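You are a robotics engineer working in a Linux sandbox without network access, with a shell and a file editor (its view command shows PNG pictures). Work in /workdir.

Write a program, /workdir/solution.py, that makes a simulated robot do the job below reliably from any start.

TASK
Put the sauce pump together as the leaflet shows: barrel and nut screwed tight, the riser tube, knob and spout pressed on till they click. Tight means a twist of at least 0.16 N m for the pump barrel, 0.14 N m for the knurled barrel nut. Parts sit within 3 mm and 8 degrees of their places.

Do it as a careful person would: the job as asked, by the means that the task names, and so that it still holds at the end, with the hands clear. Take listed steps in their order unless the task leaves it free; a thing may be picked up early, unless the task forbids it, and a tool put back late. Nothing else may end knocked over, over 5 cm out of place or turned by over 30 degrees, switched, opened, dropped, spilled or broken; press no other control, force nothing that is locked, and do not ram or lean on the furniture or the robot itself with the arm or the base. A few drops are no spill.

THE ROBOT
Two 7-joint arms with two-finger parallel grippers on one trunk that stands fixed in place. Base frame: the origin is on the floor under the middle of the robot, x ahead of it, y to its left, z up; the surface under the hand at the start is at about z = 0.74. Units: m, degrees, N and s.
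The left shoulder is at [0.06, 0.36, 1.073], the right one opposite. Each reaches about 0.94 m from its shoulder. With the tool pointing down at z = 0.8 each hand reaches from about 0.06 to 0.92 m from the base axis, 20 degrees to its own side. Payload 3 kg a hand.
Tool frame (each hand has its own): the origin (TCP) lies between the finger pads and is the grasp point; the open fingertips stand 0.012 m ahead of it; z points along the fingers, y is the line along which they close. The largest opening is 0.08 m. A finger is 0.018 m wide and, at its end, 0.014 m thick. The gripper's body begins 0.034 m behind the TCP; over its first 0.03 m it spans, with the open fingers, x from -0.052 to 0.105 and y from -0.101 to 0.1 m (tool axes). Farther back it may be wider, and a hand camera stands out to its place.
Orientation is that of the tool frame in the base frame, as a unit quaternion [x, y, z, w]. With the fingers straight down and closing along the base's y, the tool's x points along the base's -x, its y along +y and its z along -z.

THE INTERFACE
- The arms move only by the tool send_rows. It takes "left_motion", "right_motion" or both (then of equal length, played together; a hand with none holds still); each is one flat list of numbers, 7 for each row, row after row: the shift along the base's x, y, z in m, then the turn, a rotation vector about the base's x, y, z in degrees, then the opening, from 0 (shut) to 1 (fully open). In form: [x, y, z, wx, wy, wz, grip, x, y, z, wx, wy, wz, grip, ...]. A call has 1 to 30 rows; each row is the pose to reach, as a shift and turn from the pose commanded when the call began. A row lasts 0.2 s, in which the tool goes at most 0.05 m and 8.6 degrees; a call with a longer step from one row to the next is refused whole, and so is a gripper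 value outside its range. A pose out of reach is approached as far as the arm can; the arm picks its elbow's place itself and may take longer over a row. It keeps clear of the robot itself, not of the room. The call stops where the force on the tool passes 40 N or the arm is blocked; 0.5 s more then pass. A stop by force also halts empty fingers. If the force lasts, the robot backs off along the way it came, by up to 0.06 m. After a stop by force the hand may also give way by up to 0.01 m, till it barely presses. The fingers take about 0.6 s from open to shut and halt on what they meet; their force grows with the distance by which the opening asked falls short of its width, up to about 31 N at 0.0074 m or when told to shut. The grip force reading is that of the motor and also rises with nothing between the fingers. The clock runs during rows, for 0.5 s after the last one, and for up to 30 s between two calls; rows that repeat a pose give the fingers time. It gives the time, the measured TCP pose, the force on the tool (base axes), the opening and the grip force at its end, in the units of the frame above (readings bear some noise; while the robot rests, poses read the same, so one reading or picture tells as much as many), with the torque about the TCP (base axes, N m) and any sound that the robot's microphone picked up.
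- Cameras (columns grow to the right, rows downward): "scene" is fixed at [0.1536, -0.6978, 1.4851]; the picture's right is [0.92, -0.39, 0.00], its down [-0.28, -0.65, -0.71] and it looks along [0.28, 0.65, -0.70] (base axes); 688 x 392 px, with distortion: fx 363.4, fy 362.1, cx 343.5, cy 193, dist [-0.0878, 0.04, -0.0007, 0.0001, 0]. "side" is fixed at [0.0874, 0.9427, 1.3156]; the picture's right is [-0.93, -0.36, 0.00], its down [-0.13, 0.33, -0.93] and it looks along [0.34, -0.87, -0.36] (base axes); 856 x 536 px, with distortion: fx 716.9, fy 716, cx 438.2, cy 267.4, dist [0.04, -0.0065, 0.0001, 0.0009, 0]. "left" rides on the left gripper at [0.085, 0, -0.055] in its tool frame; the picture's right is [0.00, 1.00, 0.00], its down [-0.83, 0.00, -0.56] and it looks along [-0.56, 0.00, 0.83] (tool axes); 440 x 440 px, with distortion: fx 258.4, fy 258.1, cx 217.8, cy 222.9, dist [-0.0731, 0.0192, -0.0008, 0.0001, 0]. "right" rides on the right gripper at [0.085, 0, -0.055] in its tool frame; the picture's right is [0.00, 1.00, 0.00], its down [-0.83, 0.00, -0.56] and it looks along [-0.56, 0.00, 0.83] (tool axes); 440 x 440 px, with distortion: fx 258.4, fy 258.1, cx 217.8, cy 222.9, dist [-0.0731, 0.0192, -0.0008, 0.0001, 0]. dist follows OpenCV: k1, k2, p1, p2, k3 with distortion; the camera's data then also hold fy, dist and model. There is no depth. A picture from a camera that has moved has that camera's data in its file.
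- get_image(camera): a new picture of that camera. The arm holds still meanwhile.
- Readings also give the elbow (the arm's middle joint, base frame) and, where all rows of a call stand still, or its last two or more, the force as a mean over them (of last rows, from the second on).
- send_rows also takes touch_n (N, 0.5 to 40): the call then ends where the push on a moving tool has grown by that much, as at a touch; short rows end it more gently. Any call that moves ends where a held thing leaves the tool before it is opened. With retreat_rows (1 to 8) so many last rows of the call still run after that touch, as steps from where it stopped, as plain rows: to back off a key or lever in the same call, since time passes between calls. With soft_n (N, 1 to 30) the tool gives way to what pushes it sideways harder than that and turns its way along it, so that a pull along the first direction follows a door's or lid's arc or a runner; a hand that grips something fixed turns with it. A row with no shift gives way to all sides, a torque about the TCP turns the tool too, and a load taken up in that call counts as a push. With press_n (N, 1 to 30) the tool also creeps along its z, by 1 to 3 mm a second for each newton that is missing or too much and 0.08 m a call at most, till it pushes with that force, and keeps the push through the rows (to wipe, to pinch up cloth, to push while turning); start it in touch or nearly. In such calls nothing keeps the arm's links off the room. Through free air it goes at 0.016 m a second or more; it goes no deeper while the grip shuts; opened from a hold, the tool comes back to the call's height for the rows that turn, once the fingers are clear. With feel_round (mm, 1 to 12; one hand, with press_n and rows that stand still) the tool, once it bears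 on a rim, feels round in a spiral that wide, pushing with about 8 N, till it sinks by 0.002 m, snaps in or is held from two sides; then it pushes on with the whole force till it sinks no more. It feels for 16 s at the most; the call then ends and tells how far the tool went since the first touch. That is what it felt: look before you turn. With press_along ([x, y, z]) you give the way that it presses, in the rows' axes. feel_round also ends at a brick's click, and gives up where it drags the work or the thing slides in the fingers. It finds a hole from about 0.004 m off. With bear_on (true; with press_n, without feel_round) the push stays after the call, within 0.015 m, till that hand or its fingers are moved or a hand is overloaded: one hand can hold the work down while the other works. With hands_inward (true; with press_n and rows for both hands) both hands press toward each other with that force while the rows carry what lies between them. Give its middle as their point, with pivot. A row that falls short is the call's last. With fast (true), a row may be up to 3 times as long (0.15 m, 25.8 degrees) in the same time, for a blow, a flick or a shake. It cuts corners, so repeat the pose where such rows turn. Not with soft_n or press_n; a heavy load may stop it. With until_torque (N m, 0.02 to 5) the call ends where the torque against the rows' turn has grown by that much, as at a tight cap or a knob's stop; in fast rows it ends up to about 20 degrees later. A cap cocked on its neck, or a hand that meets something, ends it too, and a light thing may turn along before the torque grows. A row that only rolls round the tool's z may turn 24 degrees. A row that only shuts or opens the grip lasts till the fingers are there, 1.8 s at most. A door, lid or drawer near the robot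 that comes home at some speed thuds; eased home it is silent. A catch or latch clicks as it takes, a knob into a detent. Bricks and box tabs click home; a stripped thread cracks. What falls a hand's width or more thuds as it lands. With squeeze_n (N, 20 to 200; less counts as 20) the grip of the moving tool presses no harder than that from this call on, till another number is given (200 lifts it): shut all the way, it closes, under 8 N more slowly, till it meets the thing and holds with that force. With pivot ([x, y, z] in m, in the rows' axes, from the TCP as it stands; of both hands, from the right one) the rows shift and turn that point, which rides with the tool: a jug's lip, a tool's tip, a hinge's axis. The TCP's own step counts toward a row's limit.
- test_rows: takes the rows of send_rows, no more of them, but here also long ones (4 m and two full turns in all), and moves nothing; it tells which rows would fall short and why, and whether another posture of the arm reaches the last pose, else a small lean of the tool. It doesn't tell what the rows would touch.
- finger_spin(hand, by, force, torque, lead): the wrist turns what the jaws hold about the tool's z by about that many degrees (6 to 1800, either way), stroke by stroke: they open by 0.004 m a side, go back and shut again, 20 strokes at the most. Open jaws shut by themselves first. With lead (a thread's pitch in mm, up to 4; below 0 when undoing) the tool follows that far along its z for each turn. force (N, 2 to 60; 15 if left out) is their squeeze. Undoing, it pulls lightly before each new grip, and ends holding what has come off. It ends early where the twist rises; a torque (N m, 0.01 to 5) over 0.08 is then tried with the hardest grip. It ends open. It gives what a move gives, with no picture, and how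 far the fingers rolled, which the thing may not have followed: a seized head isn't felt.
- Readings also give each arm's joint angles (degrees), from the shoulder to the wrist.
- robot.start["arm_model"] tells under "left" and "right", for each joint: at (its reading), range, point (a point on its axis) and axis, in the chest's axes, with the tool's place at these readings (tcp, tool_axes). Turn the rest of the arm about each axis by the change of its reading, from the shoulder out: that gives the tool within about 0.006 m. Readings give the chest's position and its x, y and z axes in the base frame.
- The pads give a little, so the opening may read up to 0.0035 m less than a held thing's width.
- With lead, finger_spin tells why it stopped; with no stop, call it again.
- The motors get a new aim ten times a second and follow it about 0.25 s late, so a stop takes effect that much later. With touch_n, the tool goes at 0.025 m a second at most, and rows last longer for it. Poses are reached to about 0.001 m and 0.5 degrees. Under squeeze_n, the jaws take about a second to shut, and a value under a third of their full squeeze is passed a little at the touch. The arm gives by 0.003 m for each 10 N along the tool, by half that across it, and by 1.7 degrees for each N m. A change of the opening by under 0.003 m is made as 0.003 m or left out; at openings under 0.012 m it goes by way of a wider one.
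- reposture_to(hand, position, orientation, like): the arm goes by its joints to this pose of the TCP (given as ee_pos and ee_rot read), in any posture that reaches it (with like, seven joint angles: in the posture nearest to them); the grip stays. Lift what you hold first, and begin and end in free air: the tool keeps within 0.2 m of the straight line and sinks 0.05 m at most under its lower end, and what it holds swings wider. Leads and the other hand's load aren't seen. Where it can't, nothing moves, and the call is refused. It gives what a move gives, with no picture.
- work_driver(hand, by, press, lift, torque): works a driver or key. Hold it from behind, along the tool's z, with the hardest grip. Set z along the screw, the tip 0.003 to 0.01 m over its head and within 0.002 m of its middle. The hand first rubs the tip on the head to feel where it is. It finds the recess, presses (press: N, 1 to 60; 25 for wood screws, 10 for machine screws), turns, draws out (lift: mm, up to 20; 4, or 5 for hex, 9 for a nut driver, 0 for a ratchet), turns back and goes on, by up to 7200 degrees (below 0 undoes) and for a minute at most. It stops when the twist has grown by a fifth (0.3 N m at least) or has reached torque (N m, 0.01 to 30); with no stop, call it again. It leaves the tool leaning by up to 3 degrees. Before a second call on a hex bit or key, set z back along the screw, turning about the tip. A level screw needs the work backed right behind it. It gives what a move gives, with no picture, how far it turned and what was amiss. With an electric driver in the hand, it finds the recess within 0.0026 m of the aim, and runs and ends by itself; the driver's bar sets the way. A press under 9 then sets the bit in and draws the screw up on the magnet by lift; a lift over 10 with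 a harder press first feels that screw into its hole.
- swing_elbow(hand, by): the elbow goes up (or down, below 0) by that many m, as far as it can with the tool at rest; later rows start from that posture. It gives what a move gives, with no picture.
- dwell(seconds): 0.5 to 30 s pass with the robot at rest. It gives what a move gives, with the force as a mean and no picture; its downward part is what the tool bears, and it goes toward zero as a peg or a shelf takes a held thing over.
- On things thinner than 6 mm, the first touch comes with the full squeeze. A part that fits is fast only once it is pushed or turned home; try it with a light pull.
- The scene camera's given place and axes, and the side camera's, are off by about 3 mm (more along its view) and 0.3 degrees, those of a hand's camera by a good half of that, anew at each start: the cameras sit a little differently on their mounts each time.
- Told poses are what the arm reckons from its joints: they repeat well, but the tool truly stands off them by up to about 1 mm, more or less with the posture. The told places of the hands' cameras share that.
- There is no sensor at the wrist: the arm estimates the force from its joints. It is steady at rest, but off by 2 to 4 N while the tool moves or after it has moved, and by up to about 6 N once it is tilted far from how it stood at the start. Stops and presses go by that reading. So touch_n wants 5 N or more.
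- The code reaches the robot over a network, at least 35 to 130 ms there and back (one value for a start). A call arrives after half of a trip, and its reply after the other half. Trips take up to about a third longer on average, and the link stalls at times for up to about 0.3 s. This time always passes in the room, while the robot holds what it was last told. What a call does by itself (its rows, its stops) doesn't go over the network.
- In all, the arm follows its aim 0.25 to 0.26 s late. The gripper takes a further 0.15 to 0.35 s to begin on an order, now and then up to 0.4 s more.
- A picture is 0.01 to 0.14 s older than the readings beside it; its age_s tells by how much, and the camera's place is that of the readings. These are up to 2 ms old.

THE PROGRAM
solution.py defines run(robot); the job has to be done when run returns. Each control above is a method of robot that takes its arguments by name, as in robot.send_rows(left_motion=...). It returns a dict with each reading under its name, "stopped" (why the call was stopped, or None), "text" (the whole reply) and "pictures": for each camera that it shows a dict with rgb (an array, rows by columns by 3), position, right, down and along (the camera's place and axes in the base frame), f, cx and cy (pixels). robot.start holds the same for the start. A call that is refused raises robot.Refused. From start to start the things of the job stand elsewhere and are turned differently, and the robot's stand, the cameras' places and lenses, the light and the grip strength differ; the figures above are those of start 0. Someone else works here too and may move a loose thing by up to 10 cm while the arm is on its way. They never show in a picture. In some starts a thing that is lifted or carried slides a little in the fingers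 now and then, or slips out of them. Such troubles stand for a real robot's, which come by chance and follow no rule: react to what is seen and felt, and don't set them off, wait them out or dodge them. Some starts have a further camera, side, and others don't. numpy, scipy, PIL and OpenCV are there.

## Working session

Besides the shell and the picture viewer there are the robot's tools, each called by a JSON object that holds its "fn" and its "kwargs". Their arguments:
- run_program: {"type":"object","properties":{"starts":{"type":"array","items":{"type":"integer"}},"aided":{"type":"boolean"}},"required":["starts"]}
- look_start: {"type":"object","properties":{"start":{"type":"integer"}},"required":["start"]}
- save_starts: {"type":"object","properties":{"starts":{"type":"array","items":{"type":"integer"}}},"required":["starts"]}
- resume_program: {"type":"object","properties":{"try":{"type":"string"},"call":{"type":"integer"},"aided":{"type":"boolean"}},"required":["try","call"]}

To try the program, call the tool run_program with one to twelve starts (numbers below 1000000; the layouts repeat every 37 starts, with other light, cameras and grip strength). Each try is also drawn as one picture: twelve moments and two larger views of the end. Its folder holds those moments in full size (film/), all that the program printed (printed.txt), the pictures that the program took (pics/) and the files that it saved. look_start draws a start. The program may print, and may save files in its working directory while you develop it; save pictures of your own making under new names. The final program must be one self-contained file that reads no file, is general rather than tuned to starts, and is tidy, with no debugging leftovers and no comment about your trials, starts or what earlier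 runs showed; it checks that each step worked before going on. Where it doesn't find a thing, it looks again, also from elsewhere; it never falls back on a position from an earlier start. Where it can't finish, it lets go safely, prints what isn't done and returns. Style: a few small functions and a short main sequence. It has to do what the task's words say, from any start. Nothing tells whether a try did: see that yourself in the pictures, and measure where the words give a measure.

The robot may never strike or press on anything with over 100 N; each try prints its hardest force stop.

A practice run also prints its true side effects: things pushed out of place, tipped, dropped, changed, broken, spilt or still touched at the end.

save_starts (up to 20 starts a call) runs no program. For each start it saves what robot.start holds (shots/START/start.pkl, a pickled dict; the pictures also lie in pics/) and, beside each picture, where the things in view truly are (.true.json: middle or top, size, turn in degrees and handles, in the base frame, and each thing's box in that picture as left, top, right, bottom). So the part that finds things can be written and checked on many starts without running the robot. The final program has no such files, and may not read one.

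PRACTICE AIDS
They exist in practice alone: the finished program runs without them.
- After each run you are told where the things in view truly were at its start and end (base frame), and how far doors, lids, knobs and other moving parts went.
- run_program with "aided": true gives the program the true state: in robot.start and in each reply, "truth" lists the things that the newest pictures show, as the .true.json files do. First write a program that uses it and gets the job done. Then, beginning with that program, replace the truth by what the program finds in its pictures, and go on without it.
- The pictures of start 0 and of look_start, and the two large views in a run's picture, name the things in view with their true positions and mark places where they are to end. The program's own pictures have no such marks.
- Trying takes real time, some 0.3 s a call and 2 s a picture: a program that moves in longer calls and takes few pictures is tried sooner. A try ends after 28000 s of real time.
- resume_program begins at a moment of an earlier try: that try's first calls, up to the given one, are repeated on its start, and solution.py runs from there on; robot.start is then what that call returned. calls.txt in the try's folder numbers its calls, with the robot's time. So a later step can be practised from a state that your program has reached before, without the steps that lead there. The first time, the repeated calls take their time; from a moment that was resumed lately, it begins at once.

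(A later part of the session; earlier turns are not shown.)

{"fn": "run_program", "kwargs": {"starts": [3,4,5,6,7,8,9,10,11,12,17,28], "aided": true}}

```text
start 3: the program ran to its end; ended at 1029 s after 569 calls; force stops 0; side effects: none; picture: runs/027_start3/film.png
truly, at the start (base frame, m): valve block middle [0.604, -0.007, 0.764], turned -82.0 degrees; large valve ball middle [0.54, 0.215, 0.771], turned -90.0 degrees; small valve ball middle [0.54, 0.145, 0.767], turned -90.0 degrees; barrel seal middle [0.545, 0.283, 0.764], turned -90.0 degrees; pump lid middle [0.755, -0.225, 0.772], turned -90.0 degrees; return spring middle [0.596, 0.206, 0.78], turned 167.0 degrees; plunger middle [0.492, 0.366, 0.794], turned -14.0 degrees; portion collar middle [0.502, -0.213, 0.759], turned 174.0 degrees; portion collar middle [0.56, -0.22, 0.759], turned 35.0 degrees; pump barrel middle [0.755, 0.275, 0.798], turned -90.0 degrees; riser tube middle [0.716, 0.181, 0.768], turned -138.0 degrees; knurled barrel nut middle [0.627, -0.164, 0.762], turned 11.0 degrees; plunger knob middle [0.537, -0.145, 0.765], turned -2.0 degrees; sauce spout middle [0.605, -0.367, 0.754], turned -101.0 degrees; barrel board middle [0.655, 0.215, 0.757], turned -90.0 degrees; lid board middle [0.655, -0.225, 0.752], turned -90.0 degrees
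truly, at the end (base frame, m): valve block middle [0.605, -0.006, 0.764], turned -83.0 degrees; large valve ball middle [0.602, 0.018, 0.757], turned -143.0 degrees; small valve ball middle [0.61, -0.047, 0.76], turned -64.0 degrees; barrel seal middle [0.602, 0.018, 0.773], turned -75.0 degrees; pump lid middle [0.607, -0.01, 0.857], turned -83.0 degrees; return spring middle [0.602, 0.017, 0.797], turned -152.0 degrees; plunger middle [0.603, 0.017, 0.879], turned -67.0 degrees; portion collar middle [0.602, 0.018, 0.878], turned 158.0 degrees; portion collar middle [0.602, 0.018, 0.89], turned 48.0 degrees; pump barrel middle [0.602, 0.018, 0.821], turned -130.0 degrees; riser tube middle [0.61, -0.048, 0.839], turned 140.0 degrees; knurled barrel nut middle [0.602, 0.018, 0.863], turned 3.0 degrees; plunger knob middle [0.603, 0.017, 0.935], turned 63.0 degrees; sauce spout middle [0.571, -0.053, 0.914], turned -83.0 degrees
Trying again: the spring is not where it was.
The pump is assembled.

start 4: the program ran to its end; ended at 332 s after 217 calls; force stops 0; side effects: sp outlet on the floor; picture: runs/027_start4/film.png
truly, at the start (base frame, m): valve block middle [0.638, -0.059, 0.764], turned -74.0 degrees; large valve ball middle [0.54, 0.165, 0.771], turned -90.0 degrees; small valve ball middle [0.54, 0.095, 0.767], turned -90.0 degrees; barrel seal middle [0.545, 0.233, 0.764], turned -90.0 degrees; pump lid middle [0.755, -0.275, 0.772], turned -90.0 degrees; return spring middle [0.598, 0.145, 0.78], turned -108.0 degrees; plunger middle [0.68, 0.155, 0.807], turned 121.0 degrees; portion collar middle [0.492, -0.278, 0.754], turned 96.0 degrees; portion collar middle [0.658, -0.302, 0.759], turned 177.0 degrees; pump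 barrel middle [0.755, 0.225, 0.798], turned -90.0 degrees; riser tube middle [0.811, 0.132, 0.767], turned 70.0 degrees; knurled barrel nut middle [0.619, -0.215, 0.762], turned -102.0 degrees; plunger knob middle [0.529, -0.205, 0.765], turned 93.0 degrees; sauce spout middle [0.547, -0.396, 0.758], turned -25.0 degrees; lid board middle [0.655, -0.275, 0.752], turned -90.0 degrees; barrel board middle [0.655, 0.165, 0.757], turned -90.0 degrees
truly, at the end (base frame, m): valve block middle [0.638, -0.059, 0.764], turned -74.0 degrees; large valve ball middle [0.631, -0.036, 0.757], turned -134.0 degrees; small valve ball middle [0.888, 0.876, 0.008], turned -145.0 degrees; barrel seal middle [0.544, 0.234, 0.764], turned -87.0 degrees; pump lid middle [0.755, -0.275, 0.772], turned -90.0 degrees; return spring middle [0.598, 0.145, 0.78], turned -107.0 degrees; plunger middle [0.68, 0.155, 0.807], turned 121.0 degrees; portion collar middle [0.492, -0.278, 0.754], turned 96.0 degrees; portion collar middle [0.658, -0.302, 0.759], turned 177.0 degrees; pump barrel middle [0.755, 0.225, 0.798], turned -90.0 degrees; riser tube middle [0.811, 0.131, 0.767], turned 68.0 degrees; knurled barrel nut middle [0.619, -0.215, 0.762], turned -102.0 degrees; plunger knob middle [0.529, -0.205, 0.765], turned 93.0 degrees; sauce spout middle [0.547, -0.396, 0.758], turned -25.0 degrees
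Trying again: the small ball left the left hand.
Trying again: the left hand can't look at [0.33 0.47 0.75].
Trying again: the left hand can't look at [0.05 0.44 0.75].
Trying again: the left hand can't look at [0.05 0.44 0.75].
Trying again: the left hand can't look at [0.05 0.44 0.75].
Trying again: the left hand can't look at [0.05 0.44 0.75].
Stopped: the small ball is not in its place after 6 tries. Not done: small ball, seal, barrel, riser, lid, spring, plunger, nut, yellow collar, green collar, knob, spout

start 5: the program ran to its end; ended at 1027 s after 534 calls; force stops 1, the hardest at 40 N; side effects: none; picture: runs/027_start5/film.png
truly, at the start (base frame, m): valve block middle [0.613, -0.054, 0.764], turned -70.0 degrees; large valve ball middle [0.54, 0.165, 0.771], turned -90.0 degrees; small valve ball middle [0.54, 0.095, 0.767], turned -90.0 degrees; barrel seal middle [0.545, 0.233, 0.764], turned -90.0 degrees; pump lid middle [0.755, -0.275, 0.772], turned -90.0 degrees; return spring middle [0.474, 0.149, 0.767], turned -43.0 degrees; plunger middle [0.504, 0.311, 0.794], turned -152.0 degrees; portion collar middle [0.652, -0.288, 0.759], turned -93.0 degrees; portion collar middle [0.55, -0.285, 0.759], turned -90.0 degrees; pump barrel middle [0.755, 0.225, 0.798], turned -90.0 degrees; riser tube middle [0.794, 0.117, 0.768], turned 105.0 degrees; knurled barrel nut middle [0.645, -0.21, 0.762], turned -90.0 degrees; plunger knob middle [0.528, -0.219, 0.765], turned -146.0 degrees; sauce spout middle [0.642, -0.413, 0.749], turned 172.0 degrees; lid board middle [0.655, -0.275, 0.752], turned -90.0 degrees; barrel board middle [0.655, 0.165, 0.757], turned -90.0 degrees
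truly, at the end (base frame, m): valve block middle [0.613, -0.054, 0.764], turned -69.0 degrees; large valve ball middle [0.605, -0.031, 0.757], turned -143.0 degrees; small valve ball middle [0.629, -0.093, 0.76], turned -87.0 degrees; barrel seal middle [0.605, -0.031, 0.773], turned -86.0 degrees; pump lid middle [0.615, -0.057, 0.857], turned -70.0 degrees; return spring middle [0.605, -0.031, 0.797], turned -81.0 degrees; plunger middle [0.605, -0.031, 0.879], turned -154.0 degrees; portion collar middle [0.605, -0.031, 0.878], turned -47.0 degrees; portion collar middle [0.605, -0.031, 0.89], turned -102.0 degrees; pump barrel middle [0.605, -0.031, 0.821], turned -100.0 degrees; riser tube middle [0.628, -0.093, 0.839], turned 119.0 degrees; knurled barrel nut middle [0.605, -0.031, 0.863], turned -95.0 degrees; plunger knob middle [0.605, -0.031, 0.935], turned -144.0 degrees; sauce spout middle [0.642, -0.413, 0.749], turned 172.0 degrees
Trying again: there is no way to grasp the spout.
Trying again: there is no way to grasp the spout.
Trying again: there is no way to grasp the spout.
Trying again: there is no way to grasp the spout.
Trying again: there is no way to grasp the spout.
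Trying again: there is no way to grasp the spout.
Stopped: the spout is not in its place after 6 tries. Not done: spout

start 6: the program ran to its end; ended at 915 s after 515 calls; force stops 0; side effects: none; picture: runs/027_start6/film.png
truly, at the start (base frame, m): valve block middle [0.635, -0.049, 0.764], turned -99.0 degrees; large valve ball middle [0.54, 0.165, 0.771], turned -90.0 degrees; small valve ball middle [0.54, 0.095, 0.767], turned -90.0 degrees; barrel seal middle [0.545, 0.233, 0.764], turned -90.0 degrees; pump lid middle [0.762, -0.281, 0.772], turned -87.0 degrees; return spring middle [0.589, 0.15, 0.78], turned 121.0 degrees; plunger middle [0.475, 0.289, 0.794], turned 96.0 degrees; portion collar middle [0.473, -0.26, 0.746], turned 166.0 degrees; portion collar middle [0.61, -0.32, 0.759], turned -127.0 degrees; pump barrel middle [0.755, 0.225, 0.798], turned -90.0 degrees; riser tube middle [0.755, 0.115, 0.821], turned -90.0 degrees; knurled barrel nut middle [0.662, -0.209, 0.762], turned -96.0 degrees; plunger knob middle [0.542, -0.216, 0.765], turned -58.0 degrees; sauce spout middle [0.521, -0.396, 0.76], turned -123.0 degrees; lid board middle [0.663, -0.287, 0.752], turned -87.0 degrees; barrel board middle [0.655, 0.165, 0.757], turned -90.0 degrees
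truly, at the end (base frame, m): valve block middle [0.636, -0.05, 0.764], turned -100.0 degrees; large valve ball middle [0.64, -0.027, 0.757], turned -139.0 degrees; small valve ball middle [0.629, -0.091, 0.76], turned -97.0 degrees; barrel seal middle [0.64, -0.026, 0.773], turned -115.0 degrees; pump lid middle [0.636, -0.054, 0.857], turned -100.0 degrees; return spring middle [0.64, -0.026, 0.797], turned 120.0 degrees; plunger middle [0.64, -0.026, 0.879], turned 94.0 degrees; portion collar middle [0.64, -0.026, 0.878], turned -124.0 degrees; portion collar middle [0.64, -0.026, 0.89], turned -94.0 degrees; pump barrel middle [0.64, -0.026, 0.821], turned -82.0 degrees; riser tube middle [0.629, -0.091, 0.839], turned -83.0 degrees; knurled barrel nut middle [0.64, -0.026, 0.863], turned -116.0 degrees; plunger knob middle [0.64, -0.026, 0.935], turned 23.0 degrees; sauce spout middle [0.589, -0.084, 0.914], turned -100.0 degrees
Trying again: there is no way to grasp the seal.
The pump is assembled.

start 7: the program ran to its end; ended at 170 s after 84 calls; force stops 0; side effects: none; picture: runs/027_start7/film.png
truly, at the start (base frame, m): valve block middle [0.51, -0.114, 0.764], turned -88.0 degrees; large valve ball middle [0.44, 0.115, 0.771], turned -90.0 degrees; small valve ball middle [0.44, 0.045, 0.767], turned -90.0 degrees; barrel seal middle [0.445, 0.183, 0.764], turned -90.0 degrees; pump lid middle [0.655, -0.325, 0.772], turned -90.0 degrees; return spring middle [0.514, 0.105, 0.78], turned -89.0 degrees; plunger middle [0.388, 0.253, 0.794], turned 53.0 degrees; portion collar middle [0.52, -0.335, 0.759], turned -90.0 degrees; portion collar middle [0.371, -0.38, 0.746], turned 160.0 degrees; pump barrel middle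 [0.655, 0.175, 0.798], turned -90.0 degrees; riser tube middle [0.693, 0.065, 0.768], turned 121.0 degrees; knurled barrel nut middle [0.545, -0.26, 0.762], turned -90.0 degrees; plunger knob middle [0.476, -0.264, 0.765], turned -139.0 degrees; sauce spout middle [0.433, -0.416, 0.761], turned -77.0 degrees; barrel board middle [0.555, 0.115, 0.757], turned -90.0 degrees; lid board middle [0.555, -0.325, 0.752], turned -90.0 degrees
truly, at the end (base frame, m): valve block middle [0.51, -0.114, 0.764], turned -88.0 degrees; large valve ball middle [0.44, 0.115, 0.771], turned -90.0 degrees; small valve ball middle [0.44, 0.045, 0.767], turned -90.0 degrees; barrel seal middle [0.445, 0.183, 0.764], turned -90.0 degrees; pump lid middle [0.655, -0.325, 0.772], turned -90.0 degrees; return spring middle [0.514, 0.105, 0.78], turned -89.0 degrees; plunger middle [0.388, 0.253, 0.794], turned 53.0 degrees; portion collar middle [0.52, -0.335, 0.759], turned -90.0 degrees; portion collar middle [0.371, -0.38, 0.746], turned 160.0 degrees; pump barrel middle [0.655, 0.175, 0.798], turned -90.0 degrees; riser tube middle [0.693, 0.065, 0.768], turned 121.0 degrees; knurled barrel nut middle [0.545, -0.26, 0.762], turned -90.0 degrees; plunger knob middle [0.476, -0.264, 0.765], turned -139.0 degrees; sauce spout middle [0.433, -0.416, 0.761], turned -77.0 degrees; lid board middle [0.555, -0.325, 0.752], turned -90.0 degrees
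Trying again: there is no way to grasp the large ball.
Trying again: there is no way to grasp the large ball.
Trying again: there is no way to grasp the large ball.
Trying again: there is no way to grasp the large ball.
Trying again: there is no way to grasp the large ball.
Trying again: there is no way to grasp the large ball.
Stopped: the large ball is not in its place after 6 tries. Not done: large ball, small ball, seal, barrel, riser, lid, spring, plunger, nut, yellow collar, green collar, knob, spout

start 8: the program ran to its end; ended at 483 s after 247 calls; force stops 0; side effects: none; picture: runs/027_start8/film.png
truly, at the start (base frame, m): valve block middle [0.501, -0.017, 0.764], turned -84.0 degrees; large valve ball middle [0.39, 0.215, 0.771], turned -90.0 degrees; small valve ball middle [0.39, 0.145, 0.767], turned -90.0 degrees; barrel seal middle [0.395, 0.283, 0.764], turned -90.0 degrees; pump lid middle [0.605, -0.225, 0.772], turned -90.0 degrees; return spring middle [0.432, 0.175, 0.78], turned 91.0 degrees; plunger middle [0.326, 0.347, 0.794], turned 1.0 degrees; portion collar middle [0.499, -0.246, 0.759], turned -160.0 degrees; portion collar middle [0.34, -0.241, 0.753], turned 145.0 degrees; pump barrel middle [0.605, 0.275, 0.798], turned -90.0 degrees; riser tube middle [0.691, 0.18, 0.755], turned 10.0 degrees; knurled barrel nut middle [0.466, -0.159, 0.762], turned 39.0 degrees; plunger knob middle [0.339, -0.152, 0.76], turned 171.0 degrees; sauce spout middle [0.483, -0.39, 0.749], turned 30.0 degrees; lid board middle [0.505, -0.225, 0.752], turned -90.0 degrees; barrel board middle [0.505, 0.215, 0.757], turned -90.0 degrees
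truly, at the end (base frame, m): valve block middle [0.499, -0.018, 0.764], turned -83.0 degrees; large valve ball middle [0.496, 0.005, 0.757], turned -115.0 degrees; small valve ball middle [0.504, -0.06, 0.76], turned -57.0 degrees; barrel seal middle [0.496, 0.005, 0.773], turned -97.0 degrees; pump lid middle [0.605, -0.225, 0.772], turned -90.0 degrees; return spring middle [0.432, 0.175, 0.78], turned 91.0 degrees; plunger middle [0.326, 0.347, 0.794], turned 1.0 degrees; portion collar middle [0.499, -0.246, 0.759], turned -160.0 degrees; portion collar middle [0.34, -0.241, 0.753], turned 145.0 degrees; pump barrel middle [0.496, 0.006, 0.821], turned -122.0 degrees; riser tube middle [0.691, 0.18, 0.755], turned 10.0 degrees; knurled barrel nut middle [0.466, -0.159, 0.762], turned 39.0 degrees; plunger knob middle [0.339, -0.152, 0.76], turned 171.0 degrees; sauce spout middle [0.483, -0.39, 0.749], turned 30.0 degrees; lid board middle [0.505, -0.225, 0.752], turned -90.0 degrees; barrel board middle [0.505, 0.215, 0.757], turned -90.0 degrees
Trying again: there is no way to grasp the riser.
Trying again: there is no way to grasp the riser.
Trying again: there is no way to grasp the riser.
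Trying again: there is no way to grasp the riser.
Trying again: there is no way to grasp the riser.
Trying again: there is no way to grasp the riser.
Stopped: the riser is not in its place after 6 tries. Not done: riser, lid, spring, plunger, nut, yellow collar, green collar, knob, spout

start 9: the program ran to its end; ended at 975 s after 515 calls; force stops 0; side effects: none; picture: runs/027_start9/film.png
truly, at the start (base frame, m): valve block middle [0.467, -0.167, 0.764], turned -96.0 degrees; large valve ball middle [0.44, 0.065, 0.771], turned -90.0 degrees; small valve ball middle [0.44, -0.005, 0.767], turned -90.0 degrees; barrel seal middle [0.445, 0.133, 0.764], turned -90.0 degrees; pump lid middle [0.655, -0.375, 0.772], turned -90.0 degrees; return spring middle [0.384, 0.207, 0.767], turned 130.0 degrees; plunger middle [0.54, 0.115, 0.807], turned -90.0 degrees; portion collar middle [0.402, -0.39, 0.759], turned -121.0 degrees; portion collar middle [0.485, -0.402, 0.759], turned 93.0 degrees; pump barrel middle [0.655, 0.125, 0.798], turned -90.0 degrees; riser tube middle [0.624, 0.034, 0.768], turned 132.0 degrees; knurled barrel nut middle [0.545, -0.31, 0.762], turned -90.0 degrees; plunger knob middle [0.473, -0.306, 0.765], turned -61.0 degrees; sauce spout middle [0.512, -0.538, 0.749], turned 132.0 degrees; lid board middle [0.555, -0.375, 0.752], turned -90.0 degrees; barrel board middle [0.555, 0.065, 0.757], turned -90.0 degrees
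truly, at the end (base frame, m): valve block middle [0.466, -0.166, 0.764], turned -96.0 degrees; large valve ball middle [0.469, -0.143, 0.757], turned -90.0 degrees; small valve ball middle [0.462, -0.208, 0.76], turned -73.0 degrees; barrel seal middle [0.469, -0.143, 0.773], turned -125.0 degrees; pump lid middle [0.466, -0.171, 0.857], turned -95.0 degrees; return spring middle [0.469, -0.142, 0.797], turned 78.0 degrees; plunger middle [0.469, -0.143, 0.879], turned -98.0 degrees; portion collar middle [0.469, -0.143, 0.878], turned -123.0 degrees; portion collar middle [0.469, -0.143, 0.89], turned 101.0 degrees; pump barrel middle [0.469, -0.143, 0.821], turned -106.0 degrees; riser tube middle [0.462, -0.208, 0.839], turned 153.0 degrees; knurled barrel nut middle [0.469, -0.143, 0.863], turned -175.0 degrees; plunger knob middle [0.469, -0.143, 0.935], turned -83.0 degrees; sauce spout middle [0.422, -0.205, 0.914], turned -95.0 degrees; lid board middle [0.555, -0.375, 0.752], turned -90.0 degrees
The pump is assembled.

start 10: the program ran to its end; ended at 1098 s after 597 calls; force stops 0; side effects: none; picture: runs/027_start10/film.png
truly, at the start (base frame, m): valve block middle [0.554, -0.05, 0.764], turned -83.0 degrees; large valve ball middle [0.49, 0.165, 0.771], turned -90.0 degrees; small valve ball middle [0.49, 0.095, 0.767], turned -90.0 degrees; barrel seal middle [0.495, 0.233, 0.764], turned -90.0 degrees; pump lid middle [0.694, -0.276, 0.772], turned -90.0 degrees; return spring middle [0.413, 0.136, 0.756], turned -84.0 degrees; plunger middle [0.597, 0.139, 0.807], turned 139.0 degrees; portion collar middle [0.592, -0.3, 0.759], turned 47.0 degrees; portion collar middle [0.442, -0.292, 0.759], turned -16.0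 degrees; pump barrel middle [0.705, 0.225, 0.798], turned -90.0 degrees; riser tube middle [0.755, 0.124, 0.767], turned 43.0 degrees; knurled barrel nut middle [0.55, -0.22, 0.762], turned 12.0 degrees; plunger knob middle [0.489, -0.212, 0.765], turned -90.0 degrees; sauce spout middle [0.542, -0.427, 0.749], turned 164.0 degrees; lid board middle [0.594, -0.276, 0.752], turned -90.0 degrees; barrel board middle [0.605, 0.165, 0.757], turned -90.0 degrees
truly, at the end (base frame, m): valve block middle [0.554, -0.05, 0.764], turned -83.0 degrees; large valve ball middle [0.551, -0.027, 0.757], turned -138.0 degrees; small valve ball middle [0.56, -0.092, 0.76], turned -51.0 degrees; barrel seal middle [0.551, -0.027, 0.773], turned -92.0 degrees; pump lid middle [0.555, -0.055, 0.857], turned -83.0 degrees; return spring middle [0.551, -0.027, 0.797], turned 49.0 degrees; plunger middle [0.551, -0.027, 0.879], turned 128.0 degrees; portion collar middle [0.551, -0.027, 0.878], turned 66.0 degrees; portion collar middle [0.551, -0.027, 0.89], turned -18.0 degrees; pump barrel middle [0.551, -0.026, 0.821], turned -80.0 degrees; riser tube middle [0.559, -0.092, 0.839], turned 73.0 degrees; knurled barrel nut middle [0.551, -0.026, 0.863], turned -36.0 degrees; plunger knob middle [0.551, -0.027, 0.935], turned -43.0 degrees; sauce spout middle [0.52, -0.097, 0.914], turned -83.0 degrees; lid board middle [0.594, -0.276, 0.752], turned -90.0 degrees
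Trying again: the left hand missed the barrel: -1 mm short, 51 mm open.
Trying again: the spring is not where it was.
Trying again: the spout can't be set in as it is held.
The pump is assembled.

start 11: the program ran to its end; ended at 545 s after 287 calls; force stops 0; side effects: none; picture: runs/027_start11/film.png
truly, at the start (base frame, m): valve block middle [0.582, -0.158, 0.764], turned -100.0 degrees; large valve ball middle [0.54, 0.065, 0.771], turned -90.0 degrees; small valve ball middle [0.54, -0.005, 0.767], turned -90.0 degrees; barrel seal middle [0.545, 0.133, 0.764], turned -90.0 degrees; pump lid middle [0.759, -0.38, 0.772], turned -91.0 degrees; return spring middle [0.475, 0.019, 0.767], turned -176.0 degrees; plunger middle [0.474, 0.132, 0.794], turned 67.0 degrees; portion collar middle [0.535, -0.385, 0.759], turned -144.0 degrees; portion collar middle [0.473, -0.329, 0.746], turned -24.0 degrees; pump barrel middle [0.755, 0.125, 0.798], turned -90.0 degrees; riser tube middle [0.845, 0.03, 0.755], turned 5.0 degrees; knurled barrel nut middle [0.65, -0.312, 0.762], turned -91.0 degrees; plunger knob middle [0.555, -0.31, 0.765], turned -91.0 degrees; sauce spout middle [0.635, -0.521, 0.759], turned -33.0 degrees; lid board middle [0.659, -0.378, 0.752], turned -91.0 degrees; barrel board middle [0.655, 0.065, 0.757], turned -90.0 degrees
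truly, at the end (base frame, m): valve block middle [0.581, -0.158, 0.764], turned -101.0 degrees; large valve ball middle [0.586, -0.135, 0.757], turned -63.0 degrees; small valve ball middle [0.574, -0.2, 0.76], turned -160.0 degrees; barrel seal middle [0.586, -0.135, 0.773], turned -165.0 degrees; pump lid middle [0.759, -0.38, 0.772], turned -91.0 degrees; return spring middle [0.475, 0.019, 0.767], turned -176.0 degrees; plunger middle [0.474, 0.132, 0.794], turned 67.0 degrees; portion collar middle [0.535, -0.385, 0.759], turned -144.0 degrees; portion collar middle [0.473, -0.329, 0.746], turned -24.0 degrees; pump barrel middle [0.586, -0.135, 0.821], turned -87.0 degrees; riser tube middle [0.845, 0.03, 0.755], turned 5.0 degrees; knurled barrel nut middle [0.65, -0.312, 0.762], turned -91.0 degrees; plunger knob middle [0.555, -0.31, 0.765], turned -91.0 degrees; sauce spout middle [0.635, -0.521, 0.759], turned -33.0 degrees
Trying again: there is no way to grasp the riser.
Trying again: there is no way to grasp the riser.
Trying again: there is no way to grasp the riser.
Trying again: there is no way to grasp the riser.
Trying again: there is no way to grasp the riser.
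Trying again: there is no way to grasp the riser.
Stopped: the riser is not in its place after 6 tries. Not done: riser, lid, spring, plunger, nut, yellow collar, green collar, knob, spout

start 12: the program ran to its end; ended at 614 s after 300 calls; force stops 1, the hardest at 41 N; side effects: none; picture: runs/027_start12/film.png
truly, at the start (base frame, m): valve block middle [0.586, -0.044, 0.764], turned -83.0 degrees; large valve ball middle [0.49, 0.165, 0.771], turned -90.0 degrees; small valve ball middle [0.49, 0.095, 0.767], turned -90.0 degrees; barrel seal middle [0.495, 0.233, 0.764], turned -90.0 degrees; pump lid middle [0.705, -0.275, 0.772], turned -90.0 degrees; return spring middle [0.508, 0.292, 0.767], turned -81.0 degrees; plunger middle [0.421, 0.208, 0.794], turned 22.0 degrees; portion collar middle [0.603, -0.301, 0.759], turned 99.0 degrees; portion collar middle [0.469, -0.27, 0.759], turned -173.0 degrees; pump barrel middle [0.705, 0.225, 0.798], turned -90.0 degrees; riser tube middle [0.788, 0.097, 0.757], turned 160.0 degrees; knurled barrel nut middle [0.583, -0.222, 0.762], turned 5.0 degrees; plunger knob middle [0.5, -0.21, 0.765], turned -90.0 degrees; sauce spout middle [0.564, -0.446, 0.749], turned 53.0 degrees; barrel board middle [0.605, 0.165, 0.757], turned -90.0 degrees; lid board middle [0.605, -0.275, 0.752], turned -90.0 degrees
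truly, at the end (base frame, m): valve block middle [0.582, -0.043, 0.764], turned -82.0 degrees; large valve ball middle [0.579, -0.02, 0.757], turned -97.0 degrees; small valve ball middle [0.589, -0.086, 0.76], turned -74.0 degrees; barrel seal middle [0.579, -0.019, 0.773], turned -48.0 degrees; pump lid middle [0.705, -0.275, 0.772], turned -90.0 degrees; return spring middle [0.508, 0.292, 0.767], turned -81.0 degrees; plunger middle [0.421, 0.208, 0.794], turned 22.0 degrees; portion collar middle [0.603, -0.301, 0.759], turned 99.0 degrees; portion collar middle [0.469, -0.27, 0.759], turned -173.0 degrees; pump barrel middle [0.579, -0.019, 0.821], turned -68.0 degrees; riser tube middle [0.787, 0.097, 0.757], turned 162.0 degrees; knurled barrel nut middle [0.583, -0.222, 0.762], turned 5.0 degrees; plunger knob middle [0.5, -0.21, 0.765], turned -90.0 degrees; sauce spout middle [0.564, -0.446, 0.749], turned 53.0 degrees
Trying again: the left hand missed the barrel: 0 mm short, 0 mm open.
Trying again: the left hand did not get through: stopped in row 13 (left hand): the force on the tool passed its limit at 41 N (the readings are from after the stop); the commanded pose is now the measured one.
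Trying again: the block is not where it was.
Trying again: there is no way to grasp the riser.
Trying again: there is no way to grasp the riser.
Trying again: there is no way to grasp the riser.
Trying again: there is no way to grasp the riser.
Trying again: there is no way to grasp the riser.
Trying again: there is no way to grasp the riser.
Stopped: the riser is not in its place after 6 tries. Not done: riser, lid, spring, plunger, nut, yellow collar, green collar, knob, spout

start 17: the program ran to its end; ended at 1282 s after 733 calls; force stops 2, the hardest at 40 N; side effects: none; picture: runs/027_start17/film.png
truly, at the start (base frame, m): valve block middle [0.517, 0.008, 0.764], turned -83.0 degrees; large valve ball middle [0.431, 0.231, 0.771], turned -93.0 degrees; small valve ball middle [0.428, 0.161, 0.767], turned -93.0 degrees; barrel seal middle [0.439, 0.299, 0.764], turned -93.0 degrees; pump lid middle [0.646, -0.226, 0.772], turned -90.0 degrees; return spring middle [0.561, 0.193, 0.78], turned -10.0 degrees; plunger middle [0.434, 0.36, 0.794], turned 140.0 degrees; portion collar middle [0.511, -0.235, 0.759], turned -90.0 degrees; portion collar middle [0.423, -0.252, 0.759], turned 87.0 degrees; pump barrel middle [0.649, 0.281, 0.798], turned -93.0 degrees; riser tube middle [0.643, 0.171, 0.821], turned -93.0 degrees; knurled barrel nut middle [0.537, -0.16, 0.762], turned -90.0 degrees; plunger knob middle [0.442, -0.159, 0.765], turned -90.0 degrees; sauce spout middle [0.554, -0.373, 0.754], turned 52.0 degrees; lid board middle [0.546, -0.225, 0.752], turned -90.0 degrees; sauce pump leaflet middle [0.836, -0.099, 0.873], turned -88.0 degrees
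truly, at the end (base frame, m): valve block middle [0.514, 0.005, 0.764], turned -85.0 degrees; large valve ball middle [0.511, 0.028, 0.757], turned -118.0 degrees; barrel seal middle [0.512, 0.029, 0.773], turned -59.0 degrees; pump lid middle [0.514, 0.001, 0.857], turned -86.0 degrees; return spring middle [0.512, 0.029, 0.797], turned 29.0 degrees; plunger middle [0.511, 0.029, 0.879], turned -156.0 degrees; portion collar middle [0.512, 0.029, 0.878], turned -80.0 degrees; portion collar middle [0.512, 0.03, 0.89], turned 70.0 degrees; pump barrel middle [0.512, 0.029, 0.821], turned -118.0 degrees; riser tube middle [0.517, -0.036, 0.839], turned -120.0 degrees; knurled barrel nut middle [0.512, 0.029, 0.863], turned -91.0 degrees; plunger knob middle [0.511, 0.029, 0.935], turned -69.0 degrees; sauce spout middle [0.477, -0.041, 0.914], turned -83.0 degrees; barrel board middle [0.545, 0.224, 0.757], turned -93.0 degrees; lid board middle [0.546, -0.225, 0.752], turned -90.0 degrees
Trying again: the spring is not where it was.
Trying again: the plunger left the left hand.
Trying again: the spout can't be set in as it is held.
Trying again: the spout can't be set in as it is held.
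Trying again: the spout can't be set in as it is held.
Trying again: the left hand did not get through: stopped in row 5 (right hand): the arm was blocked (forearm on something outside); the commanded pose is now the measured one.
The pump is assembled.

start 28: the program ran to its end; ended at 1100 s after 599 calls; force stops 2, the hardest at 40 N; side effects: none; picture: runs/027_start28/film.png
truly, at the start (base frame, m): valve block middle [0.56, 0.05, 0.764], turned -103.0 degrees; large valve ball middle [0.44, 0.265, 0.771], turned -90.0 degrees; small valve ball middle [0.44, 0.195, 0.767], turned -90.0 degrees; barrel seal middle [0.445, 0.333, 0.764], turned -90.0 degrees; pump lid middle [0.655, -0.175, 0.772], turned -90.0 degrees; return spring middle [0.582, 0.219, 0.78], turned 166.0 degrees; plunger middle [0.421, 0.464, 0.751], turned 171.0 degrees; portion collar middle [0.548, -0.201, 0.759], turned 41.0 degrees; portion collar middle [0.492, -0.186, 0.759], turned 69.0 degrees; pump barrel middle [0.655, 0.325, 0.798], turned -90.0 degrees; riser tube middle [0.655, 0.215, 0.821], turned -90.0 degrees; knurled barrel nut middle [0.518, -0.12, 0.762], turned 89.0 degrees; plunger knob middle [0.45, -0.11, 0.765], turned -90.0 degrees; sauce spout middle [0.594, -0.326, 0.749], turned -49.0 degrees; lid board middle [0.555, -0.175, 0.752], turned -90.0 degrees; sauce pump leaflet middle [0.855, 0.083, 0.873], turned -90.0 degrees
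truly, at the end (base frame, m): valve block middle [0.563, 0.049, 0.764], turned -108.0 degrees; large valve ball middle [0.57, 0.072, 0.757], turned -99.0 degrees; small valve ball middle [0.551, 0.009, 0.76], turned -125.0 degrees; barrel seal middle [0.57, 0.072, 0.773], turned -110.0 degrees; pump lid middle [0.562, 0.045, 0.857], turned -108.0 degrees; return spring middle [0.571, 0.072, 0.797], turned 159.0 degrees; plunger middle [0.571, 0.072, 0.879], turned -16.0 degrees; portion collar middle [0.571, 0.072, 0.878], turned 31.0 degrees; portion collar middle [0.571, 0.072, 0.89], turned 61.0 degrees; pump barrel middle [0.57, 0.072, 0.821], turned -116.0 degrees; riser tube middle [0.55, 0.009, 0.839], turned -117.0 degrees; knurled barrel nut middle [0.57, 0.072, 0.863], turned 126.0 degrees; plunger knob middle [0.571, 0.072, 0.935], turned -60.0 degrees; sauce spout middle [0.513, 0.022, 0.914], turned -109.0 degrees; barrel board middle [0.555, 0.265, 0.757], turned -90.0 degrees
Trying again: the right hand did not get through: out of reach.
Trying again: the right hand did not get through: stopped in row 7 (right hand): the arm was blocked (upper arm on something outside); the commanded pose is now the measured one.
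Trying again: the right hand can't look at [ 0.55 -0.2   0.76].
The pump is assembled.
```

```bash
cd /workdir; for s in 3 4 5 6 7 8 9 10 11 12 17 28; do tail -1 runs/027_start$s/log.txt; done | tr '\n' ' '; echo; echo "--- 4"; sed -n '/== small ball/,$p' runs/027_start4/log.txt | cut -c1-210 | head -24; echo "--- 12";  sed -n '/== barrel/,/stroke barrel/p' runs/027_start12/log.txt | cut -c1-190 | head -50; echo "--- 10";  sed -n '/== barrel/,/stroke barrel/p' runs/027_start10/log.txt | cut -c1-190 | head -16
```

```text
[569 1029s 1786r] end [217 330s 629r] end [534 1027s 1767r] end [515 915s 1662r] end [84 170s 391r] end [247 483s 886r] end [515 975s 1730r] end [597 1098s 1852r] end [287 544s 996r] end [300 614s 1144r] end [733 1282s 2206r] end [599 1100s 2036r] end 
--- 4
[58 105s 247r] == small ball
[59 105s 251r]  pick small ball left [0.539 0.095 0.776] lean [-0.  0.] roll -23 final cost 0.0 crowd 1.24
[61 110s 257r]   refine pick small ball 1 share 0.42 err [-0.3  0.8  0.6] tilt 0.0/0
[64 116s 264r]   creep left 0.29 z 775.9 calls 1 F [0.3, 0.2, 3.4]
[65 117s 266r]   jaws 0.0 -> 14.0 Mz -0.04 -0.06
[69 123s 279r]    reply: ['heard: thud', 'stopped in row 11 (left hand): the held thing left the tool; the commanded pose is now the measured one']
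[69 123s 279r] !! Trying again: the small ball left the left hand.
[72 128s 286r]    reply: ['heard: thud, thud']
[84 142s 308r]   refine missing riser 3 share 0.47 err [ 0.7 -0.  -2.2] tilt 76.1/76
[84 142s 309r]   refine missing lid 3 share 0.64 err [-1.  -1.5 -1.7] tilt 0.0/0 yaw -0.3
[84 142s 310r]   refine missing spring 4 share 0.42 err [-1.   0.3  0.6] tilt 0.0/0
[84 142s 310r]   refine missing plunger 4 share 0.58 err [-0.5  0.1  0.5] tilt 0.0/0
[84 142s 311r]   refine missing nut 4 share 0.61 err [-0.2  0.1 -1. ] tilt 0.0/0
[84 142s 311r]   refine missing knob 4 share 0.62 err [-0.3 -0.1 -0. ] tilt 0.0/0
[84 142s 317r]  find small ball 0.33 share 0.2 err [ -506.  -1014.6   741.4] tilt 0.0/26
[89 159s 340r]    reposture left
[95 168s 357r]  find small ball 0.04 share 0.23 err [-493.2 -980.5  739.3] tilt 0.0/26
[110 188s 386r]   refine missing seal 4 share 0.63 err [-0.4 -0.6 -0.4] tilt 0.0/0
[110 188s 387r]   refine missing barrel 4 share 0.27 err [-0.5 -0.  14.2] tilt 0.0/0
[110 188s 388r]   refine missing riser 4 share 0.34 err [-0.9  0.3 -4.4] tilt 76.0/76
[110 188s 389r]   refine missing spring 4 share 0.41 err [-0.7 -0.6  1.5] tilt 0.0/0
[110 188s 390r]   refine missing plunger 4 share 0.57 err [-0.5 -0.   0.2] tilt 0.0/0
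[110 188s 399r]  find small ball 0.33 share 0.25 err [-546.7 -895.7  741.4] tilt 0.0/26
[116 202s 422r]  find small ball 0.04 share 0.22 err [-525.7 -875.   738.1] tilt 0.0/26
--- 12
[103 188s 414r] == barrel
[104 188s 424r]  pick barrel left [0.706 0.225 0.854] lean [-0. -0.] roll 6 final cost 0.0 crowd 0.09
[106 195s 431r]   refine pick barrel 1 share 0.29 err [ 0.7 -0.6 13.8] tilt 1.4/0
[109 200s 439r]   creep left 0.25 z 854.5 calls 1 F [0.3, -0.8, 2.8]
[110 202s 441r]   jaws 0.0 -> 0.0 Mz 0.11 0.0
[111 204s 444r]   jaws 56.0 -> 56.2 Mz 0.0 0.05
[112 208s 449r]   creep left -0.45 z 894.7 calls 1 F [0.3, 0.1, -1.0]
[112 208s 449r] !! Trying again: the left hand missed the barrel: 0 mm short, 0 mm open.
[121 221s 468r]  find barrel 0.04 share 0.33 err [ 24.8  23.6 -16.3] tilt 81.3/0
[122 221s 476r]  pick barrel left [0.72  0.249 0.78 ] lean [-15.  -9.] roll 51 PASS cost 5.0 crowd 1.04
[123 230s 479r]    reply: ['stopped in row 13 (left hand): the force on the tool passed its limit at 41 N (the readings are from after the stop); the commanded pose is now the measured one']
[123 230s 479r] !! Trying again: the left hand did not get through: stopped in row 13 (left hand): the force on the tool passed its limit at 41 N (the readings are from after the stop); the 
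[132 243s 499r]  find barrel 0.04 share 0.44 err [-0.4 -0.3 -0. ] tilt 0.0/1
[133 243s 508r]  pick barrel left [0.706 0.225 0.84 ] lean [-0.  0.] roll -24 final cost 0.0 crowd 0.09
[135 251s 513r]   refine pick barrel 1 share 0.5 err [ 0.6 -0.8 -1. ] tilt 0.0/0
[135 251s 513r]   refine pick barrel 3 share 0.46 err [ 0.5 -0.3 -0.2] tilt 0.0/0
[138 257s 520r]   creep left 0.11 z 840.4 calls 1 F [-1.0, 0.5, 2.3]
[139 259s 523r]   jaws 0.0 -> 39.6 Mz 0.27 0.24
[141 261s 529r]   hold barrel share 0.41 moved(tool) [ 0.26 -0.19 -0.43] turned 0.27 err [-0.1 -0.6  0.8] tilt 0.5/0
[145 266s 541r]   hold barrel share 0.43 moved(tool) [ 0.02 -0.14  0.15] turned 0.16 err [0.1 0.2 0.7] tilt 0.4/1
[145 266s 541r]   fit measure_block block share 0.22 moved [ 0.44  0.77 -0.07] err [ 5.5 -2.4 -0.5] tilt 0.0/0 yaw -0.6
[145 266s 541r] !! Trying again: the block is not where it was.
[149 274s 559r]    reposture left
[155 283s 578r]   fit measure_block block share 0.2 moved [-2.06  0.28 -0.07] err [ 2.9 -2.9 -0.5] tilt 0.0/0 yaw -0.9
[161 290s 596r]  find block 0.04 share 0.54 err [ 0.7 -0.6 -0.4] tilt 0.0/0 yaw -0.5
[168 303s 622r]   hold barrel share 0.4 moved(tool) [ 0.24 -0.06 -0.26] turned 0.03 err [ 0.  -1.1  0. ] tilt 0.1/1
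[168 303s 622r]   fit measure_block block share 0.56 moved [-0.48 -1.61 -0.21] err [ 0.4 -2.2 -0.6] tilt 0.0/0 yaw 0.1
[172 310s 635r]   creep left 6.4 z 869.4 calls 2 F [0.0, 1.6, 0.5]
[172 310s 635r]   lowered True left [ 0.578 -0.02   0.868] lean [ 0. -0.] roll 23 [23, 32, 14, 106, -11, 44, -15]
[173 311s 637r]   jaws 46.0 -> 45.9 Mz 0.08 0.05
[177 317s 648r]    test: left hand would fall short: row 9, 10, 11, 12, 13 (row 9: joint 7 at its end (1 is at the shoulder); short by 0.0 m and 67.0 degre
[178 317s 651r]    test: left hand would fall short: row 12, 13, 14, 15, 16, 17 (row 12: joint 2, 7 at its end (1 is at the shoulder); short by 0.002 m and
[179 317s 654r]    test: left hand would fall short: row 14, 15, 16 (row 14: joint 7 at its end (1 is at the shoulder); short by 0.0 m and 73.0 degrees; an
[180 317s 657r]    test: left hand would fall short: row 12, 13, 14, 15, 16, 17, 18 (row 12: joint 7 at its end (1 is at the shoulder); short by 0.0 m and 
[183 320s 663r]    test: left hand would fall short: row 9, 10, 11, 12, 13 (row 9: joint 7 at its end (1 is at the shoulder); short by 0.0 m and 103.0 degr
[189 332s 680r]    test: right hand would fall short: row 9, 10, 11, 12, 13 (row 9: joint 7 at its end (1 is at the shoulder); short by 0.0 m and 74.0 degr
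[190 332s 684r]    test: right hand would fall short: row 12, 13, 14, 15, 16, 17 (row 12: joint 7 at its end (1 is at the shoulder); short by 0.0 m and 86.
[194 341s 692r]    reposture right
[197 345s 702r]    test: left hand would fall short: row 9, 10, 11, 12, 13 (row 9: joint 7 at its end (1 is at the shoulder); short by 0.0 m and 31.0 degre
[200 348s 706r]  stroke barrel left [ 0.578 -0.02   0.869] lean [ 0. -0.] roll 150 24 camz -0.0 [29.2, 27.2, 7.8, 105.9, -4.8, 47.1, 108.2]
--- 10
[101 166s 350r] == barrel
[102 166s 354r]  pick barrel left [0.705 0.225 0.84 ] lean [-0. -0.] roll 5 final cost 0.0 crowd 0.09
[104 173s 361r]   refine pick barrel 1 share 0.48 err [ 0.7 -0.5 -1.3] tilt 0.0/0
[107 178s 366r]   creep left -0.7 z 838.5 calls 1 F [0.5, -0.5, 2.3]
[108 180s 369r]   jaws 0.0 -> 51.3 Mz 0.09 0.05
[109 181s 372r]   jaws 56.0 -> 56.2 Mz 0.05 0.08
[110 185s 376r]   creep left 0.4 z 878.8 calls 1 F [-0.4, 0.7, 0.7]
[110 185s 376r] !! Trying again: the left hand missed the barrel: -1 mm short, 51 mm open.
[119 198s 397r]  find barrel 0.04 share 0.52 err [ 0.7 -0.2 -0.8] tilt 0.0/0
[120 198s 403r]  pick barrel left [0.706 0.225 0.84 ] lean [-0. -0.] roll -25 final cost 0.0 crowd 0.09
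[122 206s 407r]   refine pick barrel 1 share 0.53 err [ 0.3 -0.3 -1. ] tilt 0.1/0
[122 206s 408r]   refine pick barrel 3 share 0.52 err [ 0.6 -0.2 -0.8] tilt 0.1/0
[125 211s 413r]   creep left 0.32 z 840.0 calls 1 F [-0.2, 1.0, 2.4]
[126 212s 416r]   jaws 0.0 -> 39.5 Mz 0.11 0.08
[128 215s 420r]   hold barrel share 0.52 moved(tool) [-1.09 -0.08  0.95] turned 0.51 err [-0.1 -0.4 -1.2] tilt 0.4/0
[132 220s 430r]   hold barrel share 0.53 moved(tool) [ 0.13 -0.01  0.06] turned 0.19 err [ 0.5 -0.4 -1.4] tilt 0.4/1
```

```bash
cd /workdir; grep -h "stroke " runs/027_start*/log.txt | cut -c1-170; grep -c "test:" runs/027_start*/log.txt | tr '\n' ' '; grep -h "jaws 0.0 -> 1[3-6]" runs/027_start*/log.txt | awk '{print $7}' | tr '\n' ' '; for s in 3 10 17; do grep -B3 -A6 "spring is not" runs/027_start$s/log.txt | cut -c1-150 | grep -E "refine|find"; done
```

```text
[162 261s 506r]  stroke barrel left [ 0.551 -0.026  0.869] lean [ 0. -0.] roll 66 24 camz -0.0 [22.9, 25.5, 16.3, 109.8, -10.0, 46.1, 27.7]
[397 705s 1229r]  stroke nut right [ 0.548 -0.027  0.876] lean [  6. -44.] roll 105 24 camz 0.69 [50.0, 14.3, -16.4, 131.1, -107.3, 16.0, -49.5]
[144 219s 465r]  stroke barrel right [ 0.587 -0.136  0.869] lean [-0.  0.] roll 102 24 camz -0.0 [24.9, 16.8, -1.8, 122.3, 1.0, 40.8, -148.0]
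[200 348s 706r]  stroke barrel left [ 0.578 -0.02   0.869] lean [ 0. -0.] roll 150 24 camz -0.0 [29.2, 27.2, 7.8, 105.9, -4.8, 47.1, 108.2]
[148 242s 501r]  stroke barrel left [0.514 0.03  0.869] lean [0. 0.] roll 64 24 camz 0.0 [15.1, 16.2, 21.0, 124.7, -9.0, 40.1, 25.3]
[402 705s 1296r]  stroke nut right [0.51  0.03  0.876] lean [  5. -44.] roll 97 24 camz 0.69 [72.8, 16.9, -31.2, 130.5, -94.4, 17.1, -52.4]
[145 217s 499r]  stroke barrel left [0.565 0.072 0.869] lean [0. 0.] roll 110 24 camz -0.0 [43.2, 18.6, -13.8, 120.3, 6.8, 41.5, 60.5]
[386 670s 1341r]  stroke nut left [0.564 0.074 0.876] lean [-20. -39.] roll 48 24 camz -0.69 [29.7, 18.1, 2.8, 148.3, 8.6, -30.6, -4.4]
[142 212s 499r]  stroke barrel left [0.602 0.016 0.869] lean [0. 0.] roll 109 24 camz -0.0 [11.7, 28.9, 22.7, 105.8, -14.6, 47.8, 73.0]
[389 657s 1226r]  stroke nut left [0.599 0.018 0.876] lean [ -4. -44.] roll 76 24 camz -0.69 [4.2, 22.1, 29.8, 124.2, -104.0, 27.4, 118.3]
[148 228s 495r]  stroke barrel left [ 0.605 -0.033  0.869] lean [-0. -0.] roll 65 24 camz -0.0 [0.0, 40.6, 42.9, 96.7, -32.5, 56.0, 39.3]
[358 649s 1211r]  stroke nut right [ 0.602 -0.033  0.876] lean [ 15. -41.] roll 123 24 camz 0.69 [72.9, 29.4, -43.1, 138.0, -12.3, -23.3, -145.6]
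[151 221s 495r]  stroke barrel left [ 0.64  -0.026  0.869] lean [ 0. -0.] roll 105 24 camz -0.0 [41.6, 36.4, -9.5, 90.8, 6.8, 53.4, 56.2]
[331 559s 1051r]  stroke nut left [ 0.637 -0.026  0.876] lean [ -8. -43.] roll 71 24 camz -0.69 [26.4, 27.0, 6.1, 113.1, -98.0, 16.6, 112.2]
[148 242s 515r]  stroke barrel left [0.496 0.005 0.869] lean [-0.  0.] roll 67 24 camz 0.0 [14.3, 17.1, 25.3, 124.0, -11.4, 41.3, 29.8]
[143 220s 484r]  stroke barrel left [ 0.47  -0.143  0.869] lean [-0. -0.] roll 66 24 camz -0.0 [58.8, 28.4, -8.7, 104.2, 5.5, 47.8, 17.8]
[336 618s 1160r]  stroke nut right [ 0.466 -0.141  0.876] lean [-22. -38.] roll 69 24 camz 0.69 [38.3, 0.7, 2.5, 149.1, -75.7, 42.6, -44.3]
runs/027_start10/log.txt:9 runs/027_start11/log.txt:37 runs/027_start12/log.txt:8 runs/027_start17/log.txt:10 runs/027_start28/log.txt:25 runs/027_start3/log.txt:20 runs/027_start4/log.txt:20 runs/027_start5/log.txt:8 runs/027_start6/log.txt:14 runs/027_start7/log.txt:0 runs/027_start8/log.txt:7 runs/027_start9/log.txt:8 14.4 13.3 13.6 14.1 14.3 13.2 13.2 14.1 13.3 14.3 13.6 14.0 14.3 13.5 14.5 13.3 14.3 14.6 13.5 [289 487s 971r]   refine pick spring 1 share 0.01 err [-66.3 -18.4   1.6] tilt 0.0/0
[298 500s 989r]  find spring 0.04 share 0.14 err [-32.4   6.   -7.9] tilt 87.0/0
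[310 514s 1006r]   refine missing plunger 4 share 0.62 err [ 1.2 -0.5  1.7] tilt 0.0/0
[310 514s 1009r]  find spring 0.33 share 0.39 err [0.7 0.2 1.2] tilt 0.0/0
[316 525s 1022r]  find spring 0.04 share 0.43 err [ 1.5 -0.1  1.3] tilt 0.0/0
[319 533s 1033r]   refine pick spring 1 share 0.42 err [ 1.1 -2.  -0.6] tilt 0.0/0
[299 533s 952r]   refine pick spring 1 share 0.37 err [ 1.9  0.1 -1.1] tilt 89.8/90
[299 533s 952r]   refine pick spring 3 share 0.36 err [ 0.7 -0.4 -0.2] tilt 89.8/90
[308 547s 971r]  find spring 0.04 share 0.37 err [ 0.5 -0.2 -0.7] tilt 89.4/90
[311 557s 985r]   refine pick spring 1 share 0.39 err [-0.6 -0.1 -1.6] tilt 89.6/90
[311 557s 985r]   refine pick spring 3 share 0.33 err [ 0.3 -0.1 -0.7] tilt 89.3/90
[260 471s 910r]   refine pick spring 1 share 0.01 err [-65.6 -50.4   0.4] tilt 0.0/0
[269 484s 929r]  find spring 0.04 share 0.04 err [-83.  -53.4  12.5] tilt 12.8/0
[281 497s 946r]   refine missing plunger 3 share 0.66 err [-1.   0.4 -1. ] tilt 0.0/0
[281 497s 949r]  find spring 0.33 share 0.42 err [-0.  -1.2 -0.3] tilt 0.0/0
[287 508s 966r]  find spring 0.04 share 0.41 err [-0.2 -1.1  0.6] tilt 0.0/0
[290 515s 976r]   refine pick spring 1 share 0.41 err [ 0.1 -2.7 -1.7] tilt 0.0/0
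```

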